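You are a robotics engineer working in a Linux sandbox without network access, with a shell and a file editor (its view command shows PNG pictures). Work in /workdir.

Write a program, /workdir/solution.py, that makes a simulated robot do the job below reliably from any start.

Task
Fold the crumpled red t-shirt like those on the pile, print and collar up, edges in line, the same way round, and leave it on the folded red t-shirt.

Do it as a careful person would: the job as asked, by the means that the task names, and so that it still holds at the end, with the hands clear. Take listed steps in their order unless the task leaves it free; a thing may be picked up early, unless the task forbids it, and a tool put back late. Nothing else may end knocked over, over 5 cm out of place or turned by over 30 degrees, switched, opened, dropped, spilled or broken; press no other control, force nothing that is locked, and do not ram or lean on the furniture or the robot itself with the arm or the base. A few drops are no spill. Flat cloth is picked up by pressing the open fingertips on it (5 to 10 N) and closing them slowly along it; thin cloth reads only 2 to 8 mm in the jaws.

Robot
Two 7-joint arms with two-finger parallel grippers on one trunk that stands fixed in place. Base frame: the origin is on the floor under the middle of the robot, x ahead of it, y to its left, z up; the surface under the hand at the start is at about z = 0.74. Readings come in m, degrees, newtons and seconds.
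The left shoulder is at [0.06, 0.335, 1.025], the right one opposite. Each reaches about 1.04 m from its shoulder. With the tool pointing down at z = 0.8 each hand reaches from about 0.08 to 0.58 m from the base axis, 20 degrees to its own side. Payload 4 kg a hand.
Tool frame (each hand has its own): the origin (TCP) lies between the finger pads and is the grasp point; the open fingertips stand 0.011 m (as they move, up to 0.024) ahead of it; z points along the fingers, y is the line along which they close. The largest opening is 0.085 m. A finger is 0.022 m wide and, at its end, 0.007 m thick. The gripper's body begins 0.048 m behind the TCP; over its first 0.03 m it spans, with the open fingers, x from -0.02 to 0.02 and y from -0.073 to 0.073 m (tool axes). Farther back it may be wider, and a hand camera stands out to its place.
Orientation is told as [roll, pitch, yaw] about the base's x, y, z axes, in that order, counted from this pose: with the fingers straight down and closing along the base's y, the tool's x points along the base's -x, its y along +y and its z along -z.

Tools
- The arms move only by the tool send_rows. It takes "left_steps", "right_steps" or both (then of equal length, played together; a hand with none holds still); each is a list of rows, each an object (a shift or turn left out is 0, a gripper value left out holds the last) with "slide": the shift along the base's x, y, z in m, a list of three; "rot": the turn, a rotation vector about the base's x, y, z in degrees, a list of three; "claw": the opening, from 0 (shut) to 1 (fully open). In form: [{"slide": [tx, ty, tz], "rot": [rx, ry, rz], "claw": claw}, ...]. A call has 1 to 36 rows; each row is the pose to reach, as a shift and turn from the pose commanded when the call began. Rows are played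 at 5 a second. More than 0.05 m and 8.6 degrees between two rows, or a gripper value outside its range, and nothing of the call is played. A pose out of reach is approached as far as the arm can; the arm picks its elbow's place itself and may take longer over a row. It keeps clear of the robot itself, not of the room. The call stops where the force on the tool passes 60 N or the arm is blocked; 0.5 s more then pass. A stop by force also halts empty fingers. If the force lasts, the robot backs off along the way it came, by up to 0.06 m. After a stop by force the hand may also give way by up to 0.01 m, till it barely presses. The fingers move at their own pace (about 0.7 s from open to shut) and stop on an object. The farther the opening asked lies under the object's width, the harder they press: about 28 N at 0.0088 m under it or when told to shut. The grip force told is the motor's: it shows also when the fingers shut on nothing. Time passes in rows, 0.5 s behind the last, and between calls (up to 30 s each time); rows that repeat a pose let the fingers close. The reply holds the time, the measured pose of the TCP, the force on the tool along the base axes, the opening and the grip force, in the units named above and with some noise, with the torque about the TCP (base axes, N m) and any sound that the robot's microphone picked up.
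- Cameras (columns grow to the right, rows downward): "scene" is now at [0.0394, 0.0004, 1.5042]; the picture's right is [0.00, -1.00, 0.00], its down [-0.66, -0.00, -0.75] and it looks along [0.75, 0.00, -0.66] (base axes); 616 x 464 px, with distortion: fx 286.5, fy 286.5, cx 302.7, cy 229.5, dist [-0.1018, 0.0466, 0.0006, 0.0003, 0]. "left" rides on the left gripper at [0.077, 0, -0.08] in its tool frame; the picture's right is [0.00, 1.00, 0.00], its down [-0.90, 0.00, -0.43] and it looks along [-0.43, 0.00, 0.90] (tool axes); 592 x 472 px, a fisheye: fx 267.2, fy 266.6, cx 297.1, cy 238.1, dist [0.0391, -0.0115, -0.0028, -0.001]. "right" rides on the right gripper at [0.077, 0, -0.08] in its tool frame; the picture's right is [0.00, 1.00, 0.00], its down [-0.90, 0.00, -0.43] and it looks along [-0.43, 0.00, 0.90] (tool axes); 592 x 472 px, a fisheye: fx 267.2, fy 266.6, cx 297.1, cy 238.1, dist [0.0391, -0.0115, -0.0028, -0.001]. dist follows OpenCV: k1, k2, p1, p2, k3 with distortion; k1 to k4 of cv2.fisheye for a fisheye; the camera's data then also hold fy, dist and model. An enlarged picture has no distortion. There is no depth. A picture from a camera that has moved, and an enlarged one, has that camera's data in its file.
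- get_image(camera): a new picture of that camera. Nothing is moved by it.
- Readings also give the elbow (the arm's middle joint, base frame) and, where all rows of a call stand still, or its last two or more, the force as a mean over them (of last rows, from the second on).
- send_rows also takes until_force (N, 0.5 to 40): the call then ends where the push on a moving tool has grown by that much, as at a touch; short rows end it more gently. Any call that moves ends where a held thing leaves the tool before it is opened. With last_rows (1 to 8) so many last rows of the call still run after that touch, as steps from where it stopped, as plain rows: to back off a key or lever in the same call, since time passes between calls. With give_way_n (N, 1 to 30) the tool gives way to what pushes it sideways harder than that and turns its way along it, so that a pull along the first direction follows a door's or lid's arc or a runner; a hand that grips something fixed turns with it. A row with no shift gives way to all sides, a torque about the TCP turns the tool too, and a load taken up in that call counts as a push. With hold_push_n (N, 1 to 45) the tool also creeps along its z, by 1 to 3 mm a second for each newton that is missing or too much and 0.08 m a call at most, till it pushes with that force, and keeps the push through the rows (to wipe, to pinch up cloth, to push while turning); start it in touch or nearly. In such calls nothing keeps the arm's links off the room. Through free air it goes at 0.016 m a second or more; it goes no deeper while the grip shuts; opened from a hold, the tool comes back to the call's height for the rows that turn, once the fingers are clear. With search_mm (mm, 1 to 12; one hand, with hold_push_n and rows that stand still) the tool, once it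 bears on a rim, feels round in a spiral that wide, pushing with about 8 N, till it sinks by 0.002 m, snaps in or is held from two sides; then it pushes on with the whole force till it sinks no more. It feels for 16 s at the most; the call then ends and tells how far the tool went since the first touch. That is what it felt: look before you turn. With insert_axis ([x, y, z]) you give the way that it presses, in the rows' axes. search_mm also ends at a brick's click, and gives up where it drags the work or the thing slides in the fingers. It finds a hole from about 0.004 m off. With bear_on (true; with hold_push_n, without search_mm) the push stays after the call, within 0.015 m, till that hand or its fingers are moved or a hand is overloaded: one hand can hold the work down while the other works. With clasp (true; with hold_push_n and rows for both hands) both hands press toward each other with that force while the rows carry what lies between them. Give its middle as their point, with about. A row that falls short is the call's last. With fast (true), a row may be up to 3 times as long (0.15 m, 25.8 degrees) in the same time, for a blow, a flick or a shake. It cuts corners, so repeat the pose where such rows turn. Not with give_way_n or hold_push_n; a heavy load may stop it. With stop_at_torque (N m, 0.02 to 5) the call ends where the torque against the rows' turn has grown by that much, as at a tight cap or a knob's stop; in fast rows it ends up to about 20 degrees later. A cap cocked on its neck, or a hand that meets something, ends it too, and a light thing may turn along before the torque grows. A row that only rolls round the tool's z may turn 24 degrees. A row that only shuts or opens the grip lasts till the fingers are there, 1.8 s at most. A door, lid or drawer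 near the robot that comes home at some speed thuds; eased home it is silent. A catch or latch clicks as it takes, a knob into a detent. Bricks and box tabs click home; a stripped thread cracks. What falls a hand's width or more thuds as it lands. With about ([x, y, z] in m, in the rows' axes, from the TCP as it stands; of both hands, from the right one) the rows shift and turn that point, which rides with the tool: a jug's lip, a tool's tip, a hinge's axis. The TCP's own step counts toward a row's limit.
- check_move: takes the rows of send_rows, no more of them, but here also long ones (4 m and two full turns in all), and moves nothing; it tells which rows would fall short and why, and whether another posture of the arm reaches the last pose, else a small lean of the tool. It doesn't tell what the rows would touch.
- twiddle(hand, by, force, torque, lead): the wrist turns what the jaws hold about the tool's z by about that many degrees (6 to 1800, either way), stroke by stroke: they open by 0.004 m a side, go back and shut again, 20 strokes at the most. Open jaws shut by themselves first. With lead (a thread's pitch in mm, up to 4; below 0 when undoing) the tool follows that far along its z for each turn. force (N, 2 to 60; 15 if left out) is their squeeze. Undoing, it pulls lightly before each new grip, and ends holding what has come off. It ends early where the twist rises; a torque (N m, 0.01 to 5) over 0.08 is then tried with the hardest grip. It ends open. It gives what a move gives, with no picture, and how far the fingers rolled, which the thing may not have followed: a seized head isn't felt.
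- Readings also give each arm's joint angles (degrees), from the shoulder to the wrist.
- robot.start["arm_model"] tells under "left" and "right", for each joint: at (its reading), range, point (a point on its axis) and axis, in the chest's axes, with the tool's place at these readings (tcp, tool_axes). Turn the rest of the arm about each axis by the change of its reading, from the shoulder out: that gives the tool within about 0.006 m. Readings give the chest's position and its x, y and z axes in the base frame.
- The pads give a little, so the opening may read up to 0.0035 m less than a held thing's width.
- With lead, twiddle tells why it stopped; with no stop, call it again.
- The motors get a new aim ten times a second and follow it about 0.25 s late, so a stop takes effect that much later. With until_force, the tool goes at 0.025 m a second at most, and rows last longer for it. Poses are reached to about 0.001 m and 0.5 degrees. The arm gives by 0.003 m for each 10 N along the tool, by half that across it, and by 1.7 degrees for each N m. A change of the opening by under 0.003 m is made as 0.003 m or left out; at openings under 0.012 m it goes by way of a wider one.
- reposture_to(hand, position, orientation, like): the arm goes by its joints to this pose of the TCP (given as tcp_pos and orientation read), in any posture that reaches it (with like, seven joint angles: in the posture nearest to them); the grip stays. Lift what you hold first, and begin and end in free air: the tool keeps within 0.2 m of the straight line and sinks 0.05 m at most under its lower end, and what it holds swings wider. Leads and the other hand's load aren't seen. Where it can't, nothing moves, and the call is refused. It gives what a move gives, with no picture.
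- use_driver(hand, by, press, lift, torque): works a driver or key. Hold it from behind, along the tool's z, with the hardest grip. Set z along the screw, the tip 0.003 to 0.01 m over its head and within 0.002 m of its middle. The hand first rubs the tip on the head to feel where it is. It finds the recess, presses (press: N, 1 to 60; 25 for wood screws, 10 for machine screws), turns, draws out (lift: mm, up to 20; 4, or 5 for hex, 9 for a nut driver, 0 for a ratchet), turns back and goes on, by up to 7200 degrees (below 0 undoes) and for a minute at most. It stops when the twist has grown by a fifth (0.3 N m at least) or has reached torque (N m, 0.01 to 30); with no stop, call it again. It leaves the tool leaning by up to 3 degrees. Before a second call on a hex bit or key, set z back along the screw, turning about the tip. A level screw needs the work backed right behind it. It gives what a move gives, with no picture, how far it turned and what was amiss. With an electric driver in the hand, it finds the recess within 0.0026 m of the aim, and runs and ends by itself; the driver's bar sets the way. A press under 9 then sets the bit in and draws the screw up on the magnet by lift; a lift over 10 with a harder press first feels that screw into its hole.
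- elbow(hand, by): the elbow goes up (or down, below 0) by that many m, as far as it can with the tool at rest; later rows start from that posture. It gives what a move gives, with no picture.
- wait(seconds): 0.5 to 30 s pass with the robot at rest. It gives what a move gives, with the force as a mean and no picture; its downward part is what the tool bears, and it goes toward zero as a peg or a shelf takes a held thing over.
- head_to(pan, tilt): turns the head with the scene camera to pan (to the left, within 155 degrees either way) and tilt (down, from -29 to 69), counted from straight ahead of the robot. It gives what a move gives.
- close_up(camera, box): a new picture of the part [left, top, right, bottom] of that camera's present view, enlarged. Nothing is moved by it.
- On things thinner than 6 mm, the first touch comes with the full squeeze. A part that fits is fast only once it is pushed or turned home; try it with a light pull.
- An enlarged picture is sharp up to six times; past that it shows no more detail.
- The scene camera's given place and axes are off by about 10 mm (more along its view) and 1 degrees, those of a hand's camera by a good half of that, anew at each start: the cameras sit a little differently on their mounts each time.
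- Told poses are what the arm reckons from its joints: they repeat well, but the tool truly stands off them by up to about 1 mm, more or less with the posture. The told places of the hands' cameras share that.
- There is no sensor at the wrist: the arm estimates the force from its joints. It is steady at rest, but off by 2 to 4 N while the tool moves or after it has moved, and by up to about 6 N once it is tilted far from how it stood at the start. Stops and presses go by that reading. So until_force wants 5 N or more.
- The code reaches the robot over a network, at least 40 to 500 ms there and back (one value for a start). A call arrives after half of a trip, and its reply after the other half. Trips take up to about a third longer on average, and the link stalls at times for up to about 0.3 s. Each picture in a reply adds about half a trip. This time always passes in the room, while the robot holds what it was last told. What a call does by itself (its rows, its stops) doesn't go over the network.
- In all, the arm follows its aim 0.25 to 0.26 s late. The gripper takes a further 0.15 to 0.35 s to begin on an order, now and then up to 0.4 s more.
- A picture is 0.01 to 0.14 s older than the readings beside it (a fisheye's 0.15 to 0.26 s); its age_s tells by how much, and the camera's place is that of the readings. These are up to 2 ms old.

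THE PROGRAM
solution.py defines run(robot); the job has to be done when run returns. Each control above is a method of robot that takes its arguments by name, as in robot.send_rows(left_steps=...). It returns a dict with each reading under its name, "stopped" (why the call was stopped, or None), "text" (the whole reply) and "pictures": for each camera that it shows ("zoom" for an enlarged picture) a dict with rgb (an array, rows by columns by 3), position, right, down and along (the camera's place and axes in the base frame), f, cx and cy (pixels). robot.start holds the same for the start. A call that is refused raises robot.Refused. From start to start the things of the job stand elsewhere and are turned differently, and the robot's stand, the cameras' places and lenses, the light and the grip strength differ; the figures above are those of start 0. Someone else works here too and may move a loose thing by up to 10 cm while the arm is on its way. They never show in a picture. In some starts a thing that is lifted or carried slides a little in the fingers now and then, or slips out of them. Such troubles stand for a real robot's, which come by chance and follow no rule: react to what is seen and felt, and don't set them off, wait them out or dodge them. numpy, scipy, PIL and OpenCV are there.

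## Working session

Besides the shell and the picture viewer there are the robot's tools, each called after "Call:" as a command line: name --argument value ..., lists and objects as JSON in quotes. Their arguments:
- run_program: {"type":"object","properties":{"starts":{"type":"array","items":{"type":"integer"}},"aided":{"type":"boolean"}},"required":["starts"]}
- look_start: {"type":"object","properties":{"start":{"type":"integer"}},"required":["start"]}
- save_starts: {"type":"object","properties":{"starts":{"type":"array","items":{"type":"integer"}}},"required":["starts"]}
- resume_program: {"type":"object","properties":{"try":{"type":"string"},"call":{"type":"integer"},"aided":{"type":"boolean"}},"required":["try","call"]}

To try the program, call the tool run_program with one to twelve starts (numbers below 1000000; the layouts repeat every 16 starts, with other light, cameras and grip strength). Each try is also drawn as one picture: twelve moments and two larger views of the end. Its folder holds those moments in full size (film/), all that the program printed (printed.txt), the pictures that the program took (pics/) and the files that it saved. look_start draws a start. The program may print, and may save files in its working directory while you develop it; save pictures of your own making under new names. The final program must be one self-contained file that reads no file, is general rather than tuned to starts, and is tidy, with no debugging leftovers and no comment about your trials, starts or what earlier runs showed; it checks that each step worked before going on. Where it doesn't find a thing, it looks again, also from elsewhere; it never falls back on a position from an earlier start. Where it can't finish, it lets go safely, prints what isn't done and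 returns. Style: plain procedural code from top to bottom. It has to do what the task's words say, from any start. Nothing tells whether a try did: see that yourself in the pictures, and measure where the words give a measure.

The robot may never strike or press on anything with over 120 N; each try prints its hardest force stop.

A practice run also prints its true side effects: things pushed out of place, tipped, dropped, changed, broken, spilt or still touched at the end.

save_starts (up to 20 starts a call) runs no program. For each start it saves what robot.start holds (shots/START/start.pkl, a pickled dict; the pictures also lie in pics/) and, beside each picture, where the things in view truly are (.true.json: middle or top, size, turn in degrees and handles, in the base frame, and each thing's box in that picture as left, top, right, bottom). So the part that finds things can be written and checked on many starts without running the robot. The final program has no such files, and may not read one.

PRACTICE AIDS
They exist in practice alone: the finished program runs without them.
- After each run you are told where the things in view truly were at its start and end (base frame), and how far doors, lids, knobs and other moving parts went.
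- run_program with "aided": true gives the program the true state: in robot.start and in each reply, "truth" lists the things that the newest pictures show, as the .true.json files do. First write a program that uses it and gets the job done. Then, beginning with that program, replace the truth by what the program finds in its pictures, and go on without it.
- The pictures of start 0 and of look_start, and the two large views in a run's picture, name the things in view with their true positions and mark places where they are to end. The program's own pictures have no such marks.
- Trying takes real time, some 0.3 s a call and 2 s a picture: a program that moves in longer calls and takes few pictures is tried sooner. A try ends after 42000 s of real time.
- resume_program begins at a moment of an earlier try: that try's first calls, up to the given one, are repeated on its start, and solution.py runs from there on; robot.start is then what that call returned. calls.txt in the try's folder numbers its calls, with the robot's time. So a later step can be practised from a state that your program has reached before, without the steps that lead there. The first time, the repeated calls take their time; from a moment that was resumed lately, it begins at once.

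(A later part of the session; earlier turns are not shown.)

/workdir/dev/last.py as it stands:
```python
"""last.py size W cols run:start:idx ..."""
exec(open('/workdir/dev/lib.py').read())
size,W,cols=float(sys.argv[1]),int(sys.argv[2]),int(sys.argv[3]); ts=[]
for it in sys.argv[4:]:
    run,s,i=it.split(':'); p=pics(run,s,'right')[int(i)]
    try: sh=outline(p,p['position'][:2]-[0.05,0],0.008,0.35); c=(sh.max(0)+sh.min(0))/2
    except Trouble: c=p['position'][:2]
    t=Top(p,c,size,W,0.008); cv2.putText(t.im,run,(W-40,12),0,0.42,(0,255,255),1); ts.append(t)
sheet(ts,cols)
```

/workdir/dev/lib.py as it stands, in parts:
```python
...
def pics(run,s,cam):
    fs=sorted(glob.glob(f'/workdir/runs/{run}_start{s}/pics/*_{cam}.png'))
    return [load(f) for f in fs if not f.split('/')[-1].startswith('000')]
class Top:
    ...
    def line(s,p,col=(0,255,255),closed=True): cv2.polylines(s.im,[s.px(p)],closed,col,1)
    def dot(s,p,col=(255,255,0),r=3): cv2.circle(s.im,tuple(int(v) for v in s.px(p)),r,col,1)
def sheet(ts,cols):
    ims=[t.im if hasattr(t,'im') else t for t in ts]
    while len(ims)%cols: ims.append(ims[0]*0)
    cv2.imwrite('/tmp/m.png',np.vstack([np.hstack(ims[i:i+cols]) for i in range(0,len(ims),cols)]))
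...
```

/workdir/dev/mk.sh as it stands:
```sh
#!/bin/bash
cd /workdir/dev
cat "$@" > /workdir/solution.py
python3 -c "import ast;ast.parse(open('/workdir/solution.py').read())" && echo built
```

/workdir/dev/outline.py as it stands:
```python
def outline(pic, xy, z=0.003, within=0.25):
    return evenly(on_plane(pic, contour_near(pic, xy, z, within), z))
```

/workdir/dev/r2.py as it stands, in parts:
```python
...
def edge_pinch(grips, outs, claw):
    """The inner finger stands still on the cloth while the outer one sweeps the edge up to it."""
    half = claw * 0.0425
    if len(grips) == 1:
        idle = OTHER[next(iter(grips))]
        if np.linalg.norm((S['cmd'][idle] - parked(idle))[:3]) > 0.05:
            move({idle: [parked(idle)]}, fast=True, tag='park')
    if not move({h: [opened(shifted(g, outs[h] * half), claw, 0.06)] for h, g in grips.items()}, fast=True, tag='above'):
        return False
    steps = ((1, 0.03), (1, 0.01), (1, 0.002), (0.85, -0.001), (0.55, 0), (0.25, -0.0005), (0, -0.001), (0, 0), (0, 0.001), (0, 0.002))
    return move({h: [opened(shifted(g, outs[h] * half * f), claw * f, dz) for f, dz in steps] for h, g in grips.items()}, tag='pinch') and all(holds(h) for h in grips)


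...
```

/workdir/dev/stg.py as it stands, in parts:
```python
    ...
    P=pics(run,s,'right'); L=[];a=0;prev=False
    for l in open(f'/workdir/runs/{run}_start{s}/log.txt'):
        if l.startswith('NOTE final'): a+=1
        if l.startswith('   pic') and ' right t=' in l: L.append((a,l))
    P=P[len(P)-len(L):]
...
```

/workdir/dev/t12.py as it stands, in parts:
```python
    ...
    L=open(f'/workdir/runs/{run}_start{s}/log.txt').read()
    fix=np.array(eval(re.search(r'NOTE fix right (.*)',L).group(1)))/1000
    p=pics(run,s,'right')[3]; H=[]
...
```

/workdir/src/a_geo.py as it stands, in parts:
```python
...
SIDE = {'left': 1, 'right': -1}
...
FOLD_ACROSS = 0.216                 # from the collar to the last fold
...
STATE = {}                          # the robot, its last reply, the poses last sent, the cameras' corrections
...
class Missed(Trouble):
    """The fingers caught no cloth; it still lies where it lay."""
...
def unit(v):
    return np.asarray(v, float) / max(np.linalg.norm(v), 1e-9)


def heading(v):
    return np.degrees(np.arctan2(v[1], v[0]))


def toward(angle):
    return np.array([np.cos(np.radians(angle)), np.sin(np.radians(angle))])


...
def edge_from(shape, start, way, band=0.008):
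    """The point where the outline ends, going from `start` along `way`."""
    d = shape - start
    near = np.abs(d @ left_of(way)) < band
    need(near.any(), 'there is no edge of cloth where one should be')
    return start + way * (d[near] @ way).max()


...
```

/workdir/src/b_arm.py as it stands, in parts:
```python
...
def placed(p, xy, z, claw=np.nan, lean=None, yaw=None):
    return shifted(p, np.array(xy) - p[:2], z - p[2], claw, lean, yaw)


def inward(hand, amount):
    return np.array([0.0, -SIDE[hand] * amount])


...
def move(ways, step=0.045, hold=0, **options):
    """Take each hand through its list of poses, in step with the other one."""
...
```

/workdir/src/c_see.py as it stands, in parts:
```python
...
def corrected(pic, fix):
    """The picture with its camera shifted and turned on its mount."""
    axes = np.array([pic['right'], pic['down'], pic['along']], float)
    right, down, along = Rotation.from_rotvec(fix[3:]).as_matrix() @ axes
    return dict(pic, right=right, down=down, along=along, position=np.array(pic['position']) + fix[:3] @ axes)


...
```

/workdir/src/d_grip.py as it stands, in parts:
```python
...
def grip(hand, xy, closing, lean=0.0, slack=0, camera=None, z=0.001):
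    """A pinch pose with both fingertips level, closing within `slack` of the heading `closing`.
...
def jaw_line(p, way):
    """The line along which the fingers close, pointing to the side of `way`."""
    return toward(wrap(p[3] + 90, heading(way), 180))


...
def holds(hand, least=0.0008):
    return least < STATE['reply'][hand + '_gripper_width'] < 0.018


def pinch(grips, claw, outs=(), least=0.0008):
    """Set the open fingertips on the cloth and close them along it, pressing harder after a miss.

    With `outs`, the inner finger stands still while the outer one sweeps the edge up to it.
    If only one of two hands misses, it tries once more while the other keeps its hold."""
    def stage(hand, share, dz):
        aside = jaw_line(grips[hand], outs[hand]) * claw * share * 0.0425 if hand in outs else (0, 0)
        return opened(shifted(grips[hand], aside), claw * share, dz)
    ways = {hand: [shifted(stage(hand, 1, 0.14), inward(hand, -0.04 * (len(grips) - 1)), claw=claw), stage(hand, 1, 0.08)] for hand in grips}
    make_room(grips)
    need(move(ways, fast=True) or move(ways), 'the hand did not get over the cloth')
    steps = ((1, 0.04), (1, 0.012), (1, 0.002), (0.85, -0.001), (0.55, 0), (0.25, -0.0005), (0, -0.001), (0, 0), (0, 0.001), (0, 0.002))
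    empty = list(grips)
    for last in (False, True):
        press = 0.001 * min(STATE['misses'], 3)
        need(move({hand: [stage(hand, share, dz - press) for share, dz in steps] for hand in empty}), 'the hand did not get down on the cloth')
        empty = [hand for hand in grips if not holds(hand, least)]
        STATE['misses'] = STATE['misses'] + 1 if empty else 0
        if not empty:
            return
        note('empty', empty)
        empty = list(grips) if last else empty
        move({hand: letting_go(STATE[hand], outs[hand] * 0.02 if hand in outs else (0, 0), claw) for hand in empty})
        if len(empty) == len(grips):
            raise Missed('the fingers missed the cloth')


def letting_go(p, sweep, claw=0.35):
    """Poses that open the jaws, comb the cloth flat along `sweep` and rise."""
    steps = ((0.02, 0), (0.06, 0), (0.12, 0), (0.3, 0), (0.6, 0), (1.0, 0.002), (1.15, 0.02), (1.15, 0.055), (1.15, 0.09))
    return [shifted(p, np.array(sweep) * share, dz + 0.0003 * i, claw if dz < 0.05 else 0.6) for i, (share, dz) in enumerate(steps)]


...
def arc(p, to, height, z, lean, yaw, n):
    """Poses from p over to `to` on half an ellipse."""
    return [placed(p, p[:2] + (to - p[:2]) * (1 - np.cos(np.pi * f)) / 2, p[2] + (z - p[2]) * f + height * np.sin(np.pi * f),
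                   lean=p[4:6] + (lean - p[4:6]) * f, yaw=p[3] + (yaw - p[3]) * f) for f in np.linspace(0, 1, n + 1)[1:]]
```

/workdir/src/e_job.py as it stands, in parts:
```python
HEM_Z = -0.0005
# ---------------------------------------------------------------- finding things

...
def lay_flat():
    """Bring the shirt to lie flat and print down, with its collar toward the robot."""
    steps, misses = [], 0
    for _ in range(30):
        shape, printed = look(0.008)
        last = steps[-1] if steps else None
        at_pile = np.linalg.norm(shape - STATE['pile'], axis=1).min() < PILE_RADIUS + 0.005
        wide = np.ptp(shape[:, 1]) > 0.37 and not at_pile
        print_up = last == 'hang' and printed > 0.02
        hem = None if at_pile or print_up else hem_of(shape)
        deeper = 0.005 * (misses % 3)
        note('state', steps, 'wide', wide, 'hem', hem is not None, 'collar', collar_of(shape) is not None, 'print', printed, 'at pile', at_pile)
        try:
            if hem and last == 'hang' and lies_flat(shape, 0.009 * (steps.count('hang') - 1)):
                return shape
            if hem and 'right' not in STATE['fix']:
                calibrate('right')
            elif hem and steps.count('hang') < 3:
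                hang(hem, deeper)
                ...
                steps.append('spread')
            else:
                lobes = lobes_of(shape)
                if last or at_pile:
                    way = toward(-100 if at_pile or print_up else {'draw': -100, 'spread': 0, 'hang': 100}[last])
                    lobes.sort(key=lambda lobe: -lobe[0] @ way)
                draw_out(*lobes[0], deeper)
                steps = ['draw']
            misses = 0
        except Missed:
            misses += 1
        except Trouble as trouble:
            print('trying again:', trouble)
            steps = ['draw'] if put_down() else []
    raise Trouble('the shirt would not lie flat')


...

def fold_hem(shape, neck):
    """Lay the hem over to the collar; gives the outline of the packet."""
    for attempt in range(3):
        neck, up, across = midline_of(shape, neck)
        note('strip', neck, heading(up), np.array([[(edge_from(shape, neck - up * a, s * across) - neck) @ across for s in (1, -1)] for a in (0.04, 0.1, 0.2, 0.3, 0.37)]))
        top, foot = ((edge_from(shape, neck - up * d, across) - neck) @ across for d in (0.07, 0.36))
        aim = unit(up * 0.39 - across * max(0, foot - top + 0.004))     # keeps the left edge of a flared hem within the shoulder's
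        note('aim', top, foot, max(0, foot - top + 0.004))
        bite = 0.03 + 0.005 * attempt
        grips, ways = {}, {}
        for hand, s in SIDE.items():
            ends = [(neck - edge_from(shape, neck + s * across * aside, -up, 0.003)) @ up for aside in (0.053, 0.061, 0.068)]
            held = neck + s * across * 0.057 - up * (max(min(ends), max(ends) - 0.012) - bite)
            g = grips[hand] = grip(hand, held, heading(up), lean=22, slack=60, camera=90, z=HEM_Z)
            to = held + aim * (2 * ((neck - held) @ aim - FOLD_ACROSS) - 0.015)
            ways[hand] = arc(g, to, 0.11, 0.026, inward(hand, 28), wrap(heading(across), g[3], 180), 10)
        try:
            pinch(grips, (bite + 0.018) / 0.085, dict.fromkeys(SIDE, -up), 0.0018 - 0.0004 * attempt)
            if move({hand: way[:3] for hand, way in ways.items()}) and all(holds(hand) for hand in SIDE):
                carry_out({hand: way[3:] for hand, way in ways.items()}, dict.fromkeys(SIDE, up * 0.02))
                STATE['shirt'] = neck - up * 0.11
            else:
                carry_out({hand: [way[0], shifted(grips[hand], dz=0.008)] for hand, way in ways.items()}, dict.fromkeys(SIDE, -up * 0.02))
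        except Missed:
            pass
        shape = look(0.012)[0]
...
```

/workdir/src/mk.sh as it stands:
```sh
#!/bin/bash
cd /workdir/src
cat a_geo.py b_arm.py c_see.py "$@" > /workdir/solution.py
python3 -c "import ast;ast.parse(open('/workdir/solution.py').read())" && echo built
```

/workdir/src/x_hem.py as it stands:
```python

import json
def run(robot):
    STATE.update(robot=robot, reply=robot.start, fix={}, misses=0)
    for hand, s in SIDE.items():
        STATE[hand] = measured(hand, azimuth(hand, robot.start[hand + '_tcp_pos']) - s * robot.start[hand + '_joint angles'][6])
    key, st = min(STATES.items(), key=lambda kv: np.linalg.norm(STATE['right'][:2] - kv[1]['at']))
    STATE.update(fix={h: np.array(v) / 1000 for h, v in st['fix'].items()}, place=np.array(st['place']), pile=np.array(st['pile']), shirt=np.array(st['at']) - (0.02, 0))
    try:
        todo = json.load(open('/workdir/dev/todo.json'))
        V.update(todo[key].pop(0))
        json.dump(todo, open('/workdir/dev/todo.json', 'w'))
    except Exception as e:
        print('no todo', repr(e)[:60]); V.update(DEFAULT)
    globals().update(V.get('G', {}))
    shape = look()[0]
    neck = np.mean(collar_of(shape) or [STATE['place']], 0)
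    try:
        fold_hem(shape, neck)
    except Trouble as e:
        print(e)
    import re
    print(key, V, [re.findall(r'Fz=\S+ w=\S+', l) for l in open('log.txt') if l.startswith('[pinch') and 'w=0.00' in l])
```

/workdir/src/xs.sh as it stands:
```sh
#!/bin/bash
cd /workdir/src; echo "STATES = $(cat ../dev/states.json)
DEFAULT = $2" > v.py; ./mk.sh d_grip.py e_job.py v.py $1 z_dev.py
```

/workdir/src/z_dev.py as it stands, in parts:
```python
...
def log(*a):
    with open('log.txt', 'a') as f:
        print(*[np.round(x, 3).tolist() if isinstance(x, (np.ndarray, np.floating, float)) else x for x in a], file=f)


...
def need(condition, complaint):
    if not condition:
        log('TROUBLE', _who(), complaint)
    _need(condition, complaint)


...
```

Call:
resume_program --try "033_start168" --call 71

```text
start 168: the program ran to its end; ended at 231 s after 15 calls; force stops 0; side effects: none; picture: runs/048_start168/film.png
truly, at the start (base frame, m): red pile top [0.615, 0.34, 0.794], turned -98.0 degrees; red t-shirt middle [0.588, -0.369, 0.766], its own corners (two of the hem, then the upper outer ends) [[0.582, -0.387, 0.741], [0.639, -0.352, 0.741], [0.674, -0.33, 0.745], [0.516, -0.437, 0.741]], the middle of its top edge [0.703, -0.367, 0.741], 24% lying open; folded red t-shirt middle [0.609, 0.336, 0.783], turned -97.0 degrees
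truly, at the end (base frame, m): red pile top [0.615, 0.34, 0.794], turned -98.0 degrees; red t-shirt middle [0.563, -0.061, 0.755], its own corners (two of the hem, then the upper outer ends) [[0.506, -0.041, 0.783], [0.533, -0.089, 0.801], [0.541, -0.122, 0.749], [0.561, -0.047, 0.759]], the middle of its top edge [0.443, -0.067, 0.742], 27% lying open; folded red t-shirt middle [0.609, 0.336, 0.783], turned -97.0 degrees; folded red t-shirt middle [0.619, 0.333, 0.762], turned -99.0 degrees; shirt board middle [0.615, 0.34, 0.746], turned -98.0 degrees
168 {'G': {'HEM_Z': 0.001}} [['Fz=1.4 w=0.0028', 'Fz=-2.0 w=0.0016'], ['Fz=-1.3 w=0.0016'], ['Fz=2.1 w=0.0023', 'Fz=0.1 w=0.0016']]
```

```bash
cd /workdir/dev; python3 last.py 0.32 330 4 046:168:-1 047:168:-1 048:168:-1
```

```text
(no output)
```

View /tmp/m.png

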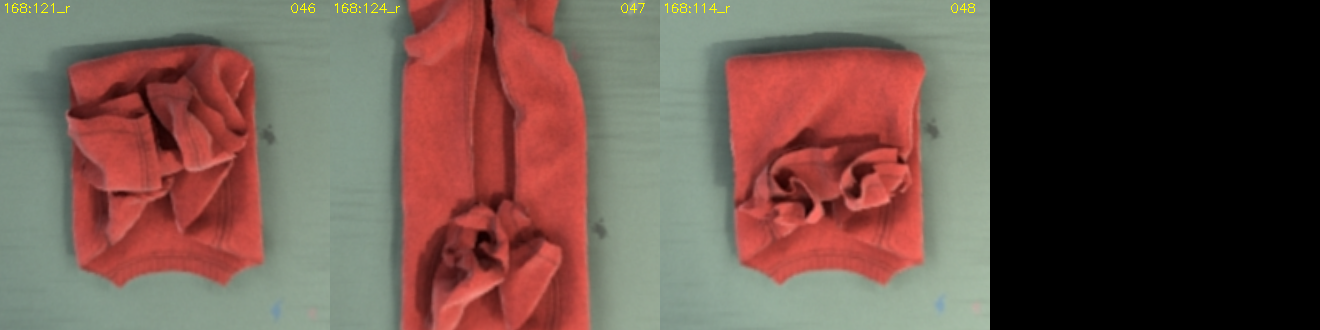

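```bash
cd /workdir/dev; cat > hm.py <<'P'
import sys,re,glob,numpy as np
tw=lambda a:np.array([np.cos(np.radians(a)),np.sin(np.radians(a))])
R=[]
for f in sorted(sum([glob.glob(f'/workdir/runs/{r}_start*/log.txt') for r in sys.argv[1].split(',')],[])):
    s=f.split('start')[1][:3]; st=None
    for l in open(f):
        if l.startswith('NOTE strip'):
            m=re.match(r'NOTE strip (\[.*?\]) (\S+) (.*)',l); st=np.array(eval(m[1])),tw(float(m[2])),np.array(eval(m[3]))
        if l.startswith('[pinch<pinch<fold_hem') and st and 'w=0.00' in l:
            neck,up,E=st; ac=np.array([up[1],-up[0]])
            for h,v,F,w in re.findall(r'\| ([lr]) ([-0-9. ]+) Fz=([-0-9.]+) w=([0-9.]+)',l):
                v=np.array(list(map(float,v.split()))); sg=1 if h=='l' else -1
                a=np.hypot(*v[4:6]); c=v[:2]-v[4:6]/a*0.011*np.cos(np.radians(a))
                j=tw(v[3]+90); j*=np.sign(j@-up)
                cross=c+j*0.03/(j@-up)
                R.append((h,s,abs(E[-1][0 if h=='l' else 1])-sg*(cross-neck)@ac,float(w)))
            st=None
for h in 'lr':
    a=np.array([r[2:] for r in R if r[0]==h])*1000
    for lo,hi in ((-30,-3),(-3,2),(2,6),(6,10),(10,15),(15,50)):
        b=a[(a[:,0]>=lo)&(a[:,0]<hi)]
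        print(h,lo,hi,len(b),np.sort(b[:,1]).round(1).tolist())
P
python3 hm.py 030,031,032,033
```

```text
l -30 -3 8 [1.6, 2.3, 2.4, 3.2, 3.3, 3.9, 5.2, 5.3]
l -3 2 12 [2.3, 2.3, 3.2, 3.6, 3.6, 3.6, 3.7, 3.9, 4.0, 4.3, 5.5, 6.9]
l 2 6 19 [2.3, 2.7, 2.9, 3.1, 3.2, 3.2, 3.2, 3.2, 3.6, 3.6, 3.6, 3.6, 3.6, 3.7, 3.7, 4.0, 4.0, 4.0, 4.0]
l 6 10 10 [2.0, 2.2, 3.1, 3.2, 3.3, 3.6, 3.6, 3.7, 4.3, 4.4]
l 10 15 5 [2.7, 3.2, 3.2, 4.1, 4.4]
l 15 50 7 [2.5, 3.9, 4.0, 4.1, 4.8, 4.8, 4.8]
r -30 -3 6 [0.0, 1.1, 1.5, 2.1, 2.9, 3.5]
r -3 2 9 [0.0, 0.7, 1.2, 2.1, 2.5, 2.8, 3.2, 4.0, 4.0]
r 2 6 15 [1.4, 1.9, 2.0, 2.3, 2.3, 2.3, 2.3, 2.4, 2.4, 3.3, 3.5, 3.6, 4.0, 4.4, 5.7]
r 6 10 17 [2.3, 2.3, 2.3, 2.3, 2.8, 2.8, 2.8, 2.9, 2.9, 3.2, 3.5, 3.6, 3.6, 3.9, 4.4, 4.4, 4.7]
r 10 15 9 [2.2, 2.4, 3.6, 3.6, 4.0, 4.1, 4.3, 4.4, 4.8]
r 15 50 5 [3.6, 3.7, 4.4, 4.7, 5.3]
```

```bash
cd /workdir/src; python3 - <<'P'
def sub(s,a,b):
    assert s.count(a)==1,(a,s.count(a))
    return s.replace(a,b)
s=open('d_grip.py').read()
i=s.index("    empty = list(grips)\n    for last"); j=s.index("def letting_go")
s=s[:i]+'''    press = 0.001 * min(STATE['misses'], 2)
    need(move({hand: [stage(hand, share, dz - press) for share, dz in steps] for hand in grips}), 'the hand did not get down on the cloth')
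    if not all(holds(hand, least) for hand in grips):
        STATE['misses'] += 1
        move({hand: letting_go(STATE[hand], outs[hand] * 0.02 if hand in outs else (0, 0), claw) for hand in grips})
        raise Missed('the fingers missed the cloth')
    STATE['misses'] = 0


'''+s[j:]
s=sub(s,'''up to it.
    If only one of two hands misses, it tries once more while the other keeps its hold."""''','up to it."""')
open('d_grip.py','w').write(s)
s=open('e_job.py').read()
s=sub(s,"HEM_Z = -0.0005\n","")
i=s.index("        bite = 0.03 + 0.005 * attempt"); j=s.index("            ways[hand] = arc(")
s=s[:i]+'''        grips, ways = {}, {}
        for hand, s in SIDE.items():
            g = grips[hand] = hem_grip(hand, shape, neck, up, s * across, INSET + 0.005 * attempt)
            to = g[:2] + aim * (2 * ((neck - g[:2]) @ aim - FOLD_ACROSS) - 0.015)
'''+s[j:]
s=sub(s,"pinch(grips, (bite + 0.018) / 0.085, dict","pinch(grips, 0.565, dict")
s=sub(s,"def fold_hem(shape, neck):",'''INSET = 0.016
def hem_grip(hand, shape, neck, up, side, inset):
    """A pinch on the hem of the strip; the lower corner of the outer finger comes in over it `inset` from that side."""
    length = (neck - edge_from(shape, neck + side * 0.04, -up)) @ up
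    aside = min((edge_from(shape, neck - up * (length - 0.025), side) - neck) @ side, 0.085) - inset
    ends = [(neck - edge_from(shape, neck + side * (aside + d), -up, 0.003)) @ up for d in (-0.012, -0.005, 0.002)]
    rim = neck + side * aside - up * max(min(ends), max(ends) - 0.012)
    g = grip(hand, rim + up * 0.02 - side * 0.01, heading(up), lean=22, slack=60, camera=90)
    return placed(g, rim + jaw_line(g, up) * 0.03 + unit(g[4:6]) * 0.009, g[2])


def fold_hem(shape, neck):''')
# one count of misses serves all
s=sub(s,"    steps, misses = [], 0\n","    steps = []\n")
s=sub(s,"(misses % 3)","(STATE['misses'] % 3)")
s=sub(s,"            misses = 0\n        except Missed:\n            misses += 1\n","        except Missed:\n            pass\n")
open('e_job.py','w').write(s)
P
sed -n '/^def fold_hem/,/^def deliver/p' e_job.py; ./mk.sh d_grip.py e_job.py z_dev.py; (cd ../dev; python3 t10.py 0 5 8 12 2>&1 | tail -14); ./xs.sh x_hem.py "dict()"; cd ../dev; echo '{"168":[{},{"G":{"INSET":0.022}}]}' > todo.json
```

```text
def fold_hem(shape, neck):
    """Lay the hem over to the collar; gives the outline of the packet."""
    for attempt in range(3):
        neck, up, across = midline_of(shape, neck)
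        note('strip', neck, heading(up), np.array([[(edge_from(shape, neck - up * a, s * across) - neck) @ across for s in (1, -1)] for a in (0.04, 0.1, 0.2, 0.3, 0.37)]))
        top, foot = ((edge_from(shape, neck - up * d, across) - neck) @ across for d in (0.07, 0.36))
        aim = unit(up * 0.39 - across * max(0, foot - top + 0.004))     # keeps the left edge of a flared hem within the shoulder's
        note('aim', top, foot, max(0, foot - top + 0.004))
        grips, ways = {}, {}
        for hand, s in SIDE.items():
            g = grips[hand] = hem_grip(hand, shape, neck, up, s * across, INSET + 0.005 * attempt)
            to = g[:2] + aim * (2 * ((neck - g[:2]) @ aim - FOLD_ACROSS) - 0.015)
            ways[hand] = arc(g, to, 0.11, 0.026, inward(hand, 28), wrap(heading(across), g[3], 180), 10)
        try:
            pinch(grips, 0.565, dict.fromkeys(SIDE, -up), 0.0018 - 0.0004 * attempt)
            if move({hand: way[:3] for hand, way in ways.items()}) and all(holds(hand) for hand in SIDE):
                carry_out({hand: way[3:] for hand, way in ways.items()}, dict.fromkeys(SIDE, up * 0.02))
                STATE['shirt'] = neck - up * 0.11
            else:
                carry_out({hand: [way[0], shifted(grips[hand], dz=0.008)] for hand, way in ways.items()}, dict.fromkeys(SIDE, -up * 0.02))
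        except Missed:
            pass
        shape = look(0.012)[0]
        if np.ptp(shape @ up) < 0.26:
            return shape
    raise Trouble('the hem does not stay folded')


def deliver(pile, way, height):
built
the shirt lies folded on the pile
  t 162 calls 63
start 5
the shirt lies folded on the pile
  t 159 calls 63
start 8
   call 49 after flip CLOSE row 9 0.013 cam-cam
   call 50 after flip CLOSE row 3 0.010 cam-cam
   call 51 after flip CLOSE row 10 0.007 cam-cam
the shirt lies folded on the pile
  t 160 calls 63
start 12
the shirt lies folded on the pile
  t 160 calls 63
built
```

Call:
resume_program --try "033_start168" --call 71

```text
start 168: the program ran to its end; ended at 227 s after 13 calls; force stops 0; side effects: none; picture: runs/049_start168/film.png
truly, at the start (base frame, m): red pile top [0.615, 0.34, 0.794], turned -98.0 degrees; red t-shirt middle [0.588, -0.369, 0.766], its own corners (two of the hem, then the upper outer ends) [[0.582, -0.387, 0.741], [0.639, -0.352, 0.741], [0.674, -0.33, 0.745], [0.516, -0.437, 0.741]], the middle of its top edge [0.703, -0.367, 0.741], 24% lying open; folded red t-shirt middle [0.609, 0.336, 0.783], turned -97.0 degrees
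truly, at the end (base frame, m): red pile top [0.615, 0.34, 0.794], turned -98.0 degrees; red t-shirt middle [0.559, -0.062, 0.754], its own corners (two of the hem, then the upper outer ends) [[0.474, -0.052, 0.746], [0.479, -0.1, 0.753], [0.536, -0.122, 0.749], [0.555, -0.046, 0.762]], the middle of its top edge [0.44, -0.066, 0.742], 27% lying open; folded red t-shirt middle [0.609, 0.336, 0.783], turned -97.0 degrees; folded red t-shirt middle [0.619, 0.333, 0.762], turned -99.0 degrees; shirt board middle [0.615, 0.34, 0.746], turned -98.0 degrees
168 {} [['Fz=1.8 w=0.0044', 'Fz=-1.2 w=0.0016'], ['Fz=5.0 w=0.0039', 'Fz=1.4 w=0.0039']]
```

Call:
resume_program --try "033_start168" --call 71

```text
start 168: the program ran to its end; ended at 210 s after 8 calls; force stops 0; side effects: none; picture: runs/050_start168/film.png
truly, at the start (base frame, m): red pile top [0.615, 0.34, 0.794], turned -98.0 degrees; red t-shirt middle [0.588, -0.369, 0.766], its own corners (two of the hem, then the upper outer ends) [[0.582, -0.387, 0.741], [0.639, -0.352, 0.741], [0.674, -0.33, 0.745], [0.516, -0.437, 0.741]], the middle of its top edge [0.703, -0.367, 0.741], 24% lying open; folded red t-shirt middle [0.609, 0.336, 0.783], turned -97.0 degrees
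truly, at the end (base frame, m): red pile top [0.615, 0.34, 0.794], turned -98.0 degrees; red t-shirt middle [0.557, -0.061, 0.755], its own corners (two of the hem, then the upper outer ends) [[0.461, -0.042, 0.744], [0.479, -0.09, 0.752], [0.54, -0.123, 0.749], [0.543, -0.045, 0.766]], the middle of its top edge [0.44, -0.065, 0.742], 26% lying open; folded red t-shirt middle [0.609, 0.336, 0.783], turned -97.0 degrees; folded red t-shirt middle [0.619, 0.333, 0.762], turned -99.0 degrees; shirt board middle [0.615, 0.34, 0.746], turned -98.0 degrees
168 {'G': {'INSET': 0.022}} [['Fz=0.8 w=0.0039', 'Fz=-0.5 w=0.0028']]
```

Call:
resume_program --try "033_start165" --call 70

```text
start 165: the program ran to its end; ended at 190 s after 8 calls; force stops 0; side effects: none; picture: runs/051_start165/film.png
truly, at the start (base frame, m): red pile top [0.516, 0.52, 0.794], turned -90.0 degrees; red t-shirt middle [0.533, -0.163, 0.766], its own corners (two of the hem, then the upper outer ends) [[0.531, -0.182, 0.741], [0.578, -0.134, 0.741], [0.608, -0.104, 0.745], [0.479, -0.245, 0.741]], the middle of its top edge [0.644, -0.133, 0.741], 24% lying open; folded red t-shirt middle [0.511, 0.516, 0.783], turned -89.0 degrees; folded red t-shirt middle [0.521, 0.52, 0.762], turned -91.0 degrees; shirt board middle [0.516, 0.52, 0.746], turned -90.0 degrees
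truly, at the end (base frame, m): red pile top [0.516, 0.52, 0.794], turned -90.0 degrees; red t-shirt middle [0.506, 0.035, 0.754], its own corners (two of the hem, then the upper outer ends) [[0.411, 0.05, 0.744], [0.413, 0.042, 0.76], [0.515, 0.027, 0.75], [0.52, 0.066, 0.762]], the middle of its top edge [0.391, 0.044, 0.742], 27% lying open; folded red t-shirt middle [0.511, 0.516, 0.783], turned -89.0 degrees; folded red t-shirt middle [0.521, 0.52, 0.762], turned -91.0 degrees; shirt board middle [0.516, 0.52, 0.746], turned -90.0 degrees
no todo KeyError('165')
165 {} [['Fz=2.1 w=0.0048', 'Fz=0.2 w=0.0036']]
```

```bash
cd /workdir/dev; python3 last.py 0.32 330 4 049:168:-1 050:168:-1 051:165:-1
```

```text
(no output)
```

View /tmp/m.png

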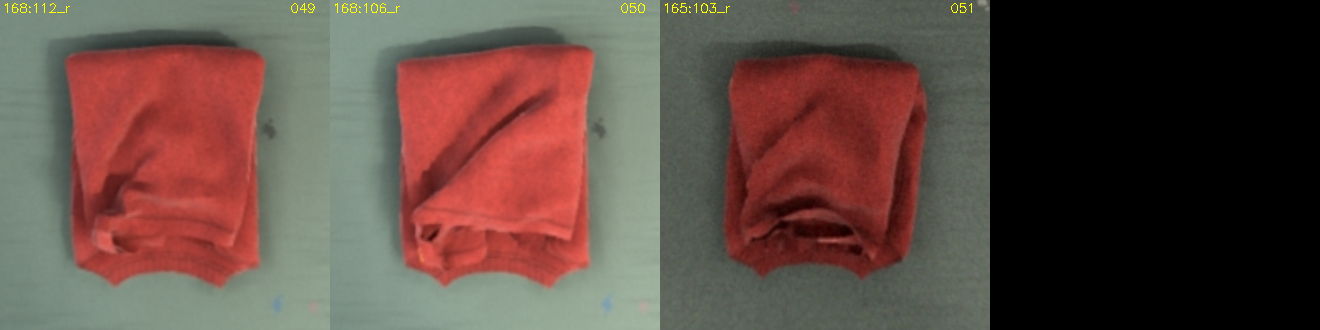

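```bash
cd /workdir/runs; for d in 049_start168 050_start168; do grep -v "view\|pic\|NOTE" $d/log.txt | sed 's/q=[-0-9,]*//g; s/real=[0-9]*//' | cut -c1-170; done; grep -rh "^     !" 03[0-9]_*/log.txt 04*/log.txt 05*/log.txt | sed 's/[0-9.]\+/N/g' | cut -c1-150 | sort | uniq -c | sort -rn | head -8; grep -rhi "itself\|own body\|other arm\|clear of" 0[0-2]*/log.txt | sed 's/[0-9.]\+/N/g' | cut -c1-220 | sort | uniq -c | sort -rn | head -5
```

```text
[pinch<pinch<fold_hem] t=194.8   | l 0.862 -0.004 0.088 -64 22 -39 Fz=0.3 w=0.0483  | r 0.863 -0.097 0.085 67 21 38 Fz=-3.6 w=0.0483 
[pinch<pinch<fold_hem] t=198.6   | l 0.839 -0.013 0.012 -63 19 -38 Fz=1.8 w=0.0044  | r 0.841 -0.090 0.011 66 16 37 Fz=-1.2 w=0.0016 
[pinch<pinch<fold_hem] t=202.8   | l 0.862 -0.013 0.104 -64 23 -40 Fz=0.6 w=0.0508  | r 0.864 -0.090 0.103 66 21 38 Fz=-2.8 w=0.0513 
TROUBLE missed fold_hem
[pinch<pinch<fold_hem] t=210.6   | l 0.844 -0.018 0.081 -69 19 -43 Fz=0.3 w=0.0481  | r 0.851 -0.082 0.084 66 18 34 Fz=-2.9 w=0.0483 
[pinch<pinch<fold_hem] t=214.0   | l 0.823 -0.024 0.012 -69 16 -41 Fz=5.0 w=0.0039  | r 0.830 -0.074 0.012 66 15 33 Fz=1.4 w=0.0039 
[fold_hem] t=216.7   | l 0.756 -0.026 0.103 -75 11 -37 Fz=-1.2 w=0.0039  | r 0.760 -0.075 0.102 74 10 32 Fz=-2.9 w=0.0039 
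[carry_out<fold_hem] t=223.6   | l 0.479 -0.032 0.118 -89 -0 -28 Fz=-0.8 w=0.0513  | r 0.474 -0.083 0.118 92 -0 28 Fz=-2.9 w=0.0508 
[pinch<pinch<fold_hem] t=193.8   | l 0.862 -0.011 0.083 -64 23 -40 Fz=-1.3 w=0.0483  | r 0.865 -0.095 0.087 66 20 38 Fz=-2.2 w=0.0483 
[pinch<pinch<fold_hem] t=196.8   | l 0.839 -0.019 0.011 -64 19 -38 Fz=0.8 w=0.0039  | r 0.841 -0.084 0.013 67 16 37 Fz=-0.5 w=0.0028 
[fold_hem] t=199.4   | l 0.764 -0.021 0.103 -71 13 -35 Fz=0.2 w=0.0039  | r 0.764 -0.085 0.103 74 11 34 Fz=-2.5 w=0.0016 
[carry_out<fold_hem] t=205.7   | l 0.450 -0.028 0.119 -89 -0 -28 Fz=-0.7 w=0.0508  | r 0.452 -0.092 0.119 91 -0 28 Fz=-2.7 w=0.0515 
      3      ! left hand out of reach, approached as far as the arm can: row N (row N: joint N, N at its end (N is at the shoulder); short by N m and N degree
     16      ! left hand out of reach, approached as far as the arm can: row N (row N: the arm would meet the other arm; short by N m and N degrees)
      7      ! right hand out of reach, approached as far as the arm can: row N (row N: the arm would meet the other arm; short by N m and N degrees)
```

```bash
cd /workdir/dev; cat > z2.py <<'P'
exec(open('/workdir/dev/lib.py').read())
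import re
ts=[]
for it in sys.argv[1:]:
    run,s=it.split(':'); L=open(f'/workdir/runs/{run}_start{s}/log.txt').read().split('\n')
    k=[i for i,l in enumerate(L) if l.startswith('NOTE strip')][0]
    n=sum(1 for l in L[:k] if l.startswith('   pic') and ' right t=' in l); tot=sum(1 for l in L if l.startswith('   pic') and ' right t=' in l)
    P=pics(run,s,'right'); p=P[len(P)-tot+n-1]
    fx=[l for l in L[:k] if l.startswith('NOTE fix right')]
    p=dict(corrected(p,np.array(eval(fx[-1][fx[-1].index('['):]))/1000),name=p['name'])
    l=[l for l in L[k:] if l.startswith('[pinch') and 'w=0.00' in l][0]
    H=[(np.array(list(map(float,v.split()))),w) for h,v,F,w in re.findall(r'\| ([lr]) ([-0-9. ]+) Fz=([-0-9.]+) w=([0-9.]+)',l)]
    t=Top(p,(H[0][0][:2]+H[1][0][:2])/2-(0.02,0),0.2,400,0.005)
    for i,(v,w) in enumerate(H):
        a=np.hypot(*v[4:6]); c=v[:2]-v[4:6]/a*0.011*np.cos(np.radians(a)); j=toward(v[3]+90); j*=np.sign(j[0])
        t.line(np.array([c,c+j*0.048]),(0,255,255),False); t.dot(c); cv2.putText(t.im,w,(60+220*i,385),0,0.6,(255,255,255),1)
    ts.append(t)
sheet(ts,4)
P
python3 z2.py 033:168 033:170 033:176 033:178 033:173 033:164 033:174 033:163
```

```text
(no output)
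```

View /tmp/m.png

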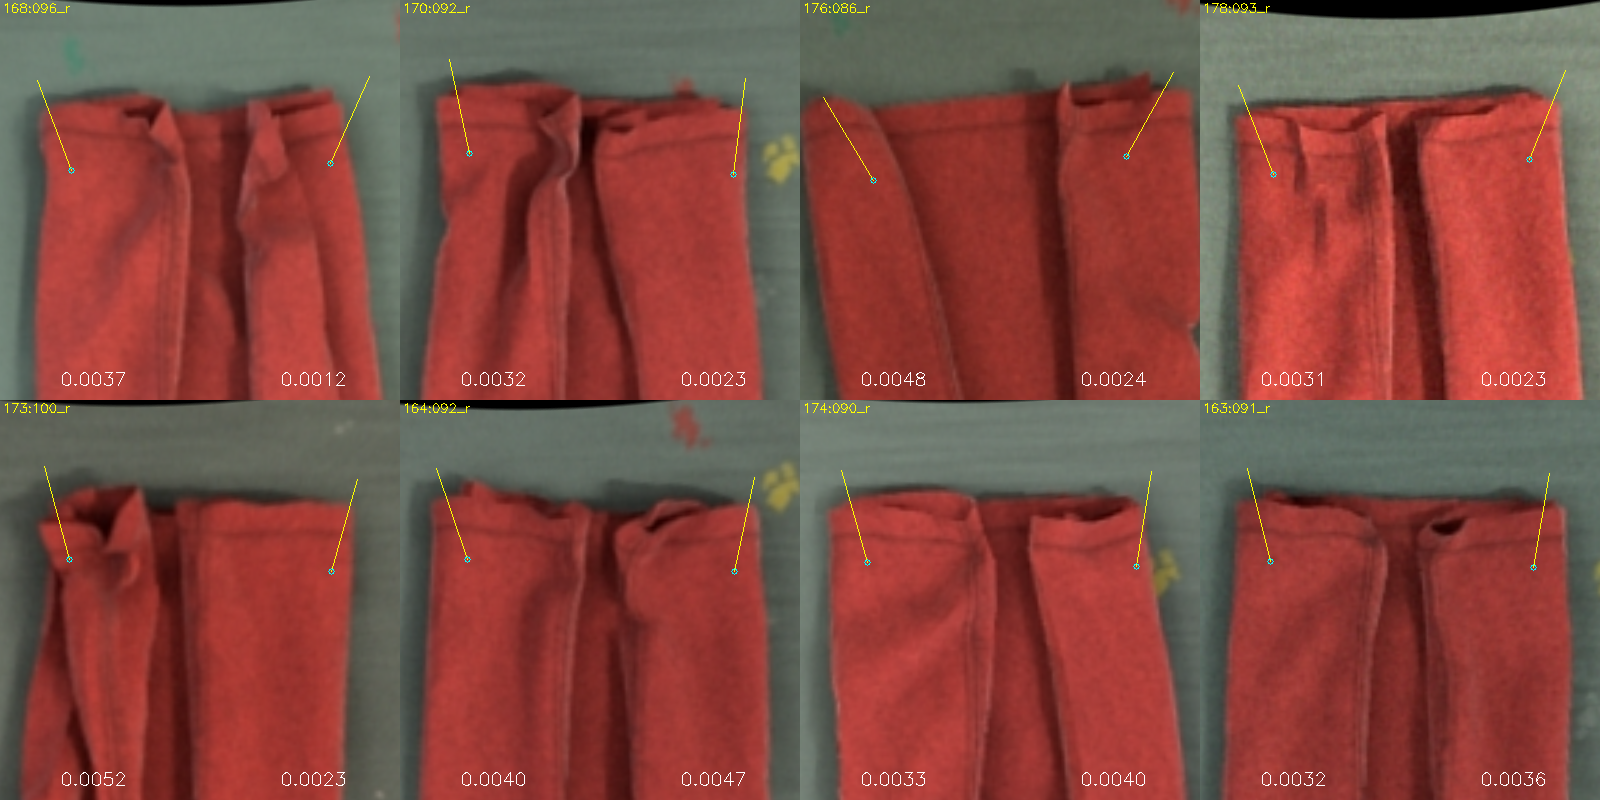

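```bash
cd /workdir/src; python3 - <<'P'
def sub(s,a,b):
    assert s.count(a)==1,(a,s.count(a))
    return s.replace(a,b)
s=open('e_job.py').read()
s=sub(s,"INSET = 0.016\n","")
s=sub(s,"INSET + 0.005 * attempt","0.018 + 0.004 * attempt")
s=sub(s,"lean=22, slack=60, camera=90)","lean=38, slack=60, camera=-90 * SIDE[hand])")
s=sub(s,"0.026, inward(hand, 28)","0.026, inward(hand, 40)")
open('e_job.py','w').write(s)
P
./mk.sh d_grip.py e_job.py z_dev.py; cd ../dev; python3 t10.py 0 1 5 8 12 2>&1 | tail -24; for n in 0 1 12; do grep "fold_hem" /tmp/mk/log$n.txt | grep -v view | sed 's/real=[0-9]*//;s/Fz=[^ ]* w=[^ ]*//g' | sed -n '2p;4p' | cut -c1-200; done
```

```text
built
start 0
the shirt lies folded on the pile
  t 162 calls 63
start 1
the shirt lies folded on the pile
  t 158 calls 63
start 5
the shirt lies folded on the pile
  t 159 calls 63
start 8
the shirt lies folded on the pile
  t 160 calls 63
start 12
the shirt lies folded on the pile
  t 160 calls 63
[pinch<pinch<fold_hem] t=125.8   | l 0.850 0.009 0.011 -65 19 -42  q=3,79,-21,37,-28,44,79 | r 0.850 -0.066 0.011 65 19 40  q=-8,85,-57,37,20,47,62
[carry_out<co<fold_hem] t=132.4   | l 0.447 0.009 0.118 -90 -0 -40  q=-13,41,-42,113,-31,24,100 | r 0.447 -0.067 0.118 90 0 40  q=-34,54,-66,114,21,26,57
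[pinch<pinch<fold_hem] t=123.0   | l 0.761 -0.037 0.010 -80 7 -37  q=6,75,-26,42,-13,51,77 | r 0.760 -0.128 0.010 85 3 38  q=-15,82,-58,43,22,62,78
[carry_out<co<fold_hem] t=129.6   | l 0.369 -0.037 0.118 -90 -0 -40  q=-10,41,-52,123,-24,9,85 | r 0.370 -0.127 0.118 90 -0 40  q=-48,50,-70,129,19,22,63
[pinch<pinch<fold_hem] t=124.6   | l 0.760 0.017 0.010 -85 3 -40  q=-2,79,-39,40,-2,57,82 | r 0.760 -0.076 0.010 85 3 38  q=-11,82,-58,42,22,60,75
[carry_out<co<fold_hem] t=131.2   | l 0.369 0.018 0.118 -90 -0 -40  q=-23,42,-58,127,-11,11,79 | r 0.369 -0.076 0.118 90 0 40  q=-38,48,-68,129,19,16,56
```

```bash
cd /workdir/src; sed -i 's/0.026, inward(hand, 40)/0.026, inward(hand, 35)/' e_job.py; ./mk.sh d_grip.py e_job.py z_dev.py; cd ../dev; python3 t10.py 8 12 2>&1 | tail -8
```

```text
built
start 8
the shirt lies folded on the pile
  t 160 calls 63
start 12
the shirt lies folded on the pile
  t 160 calls 63
```

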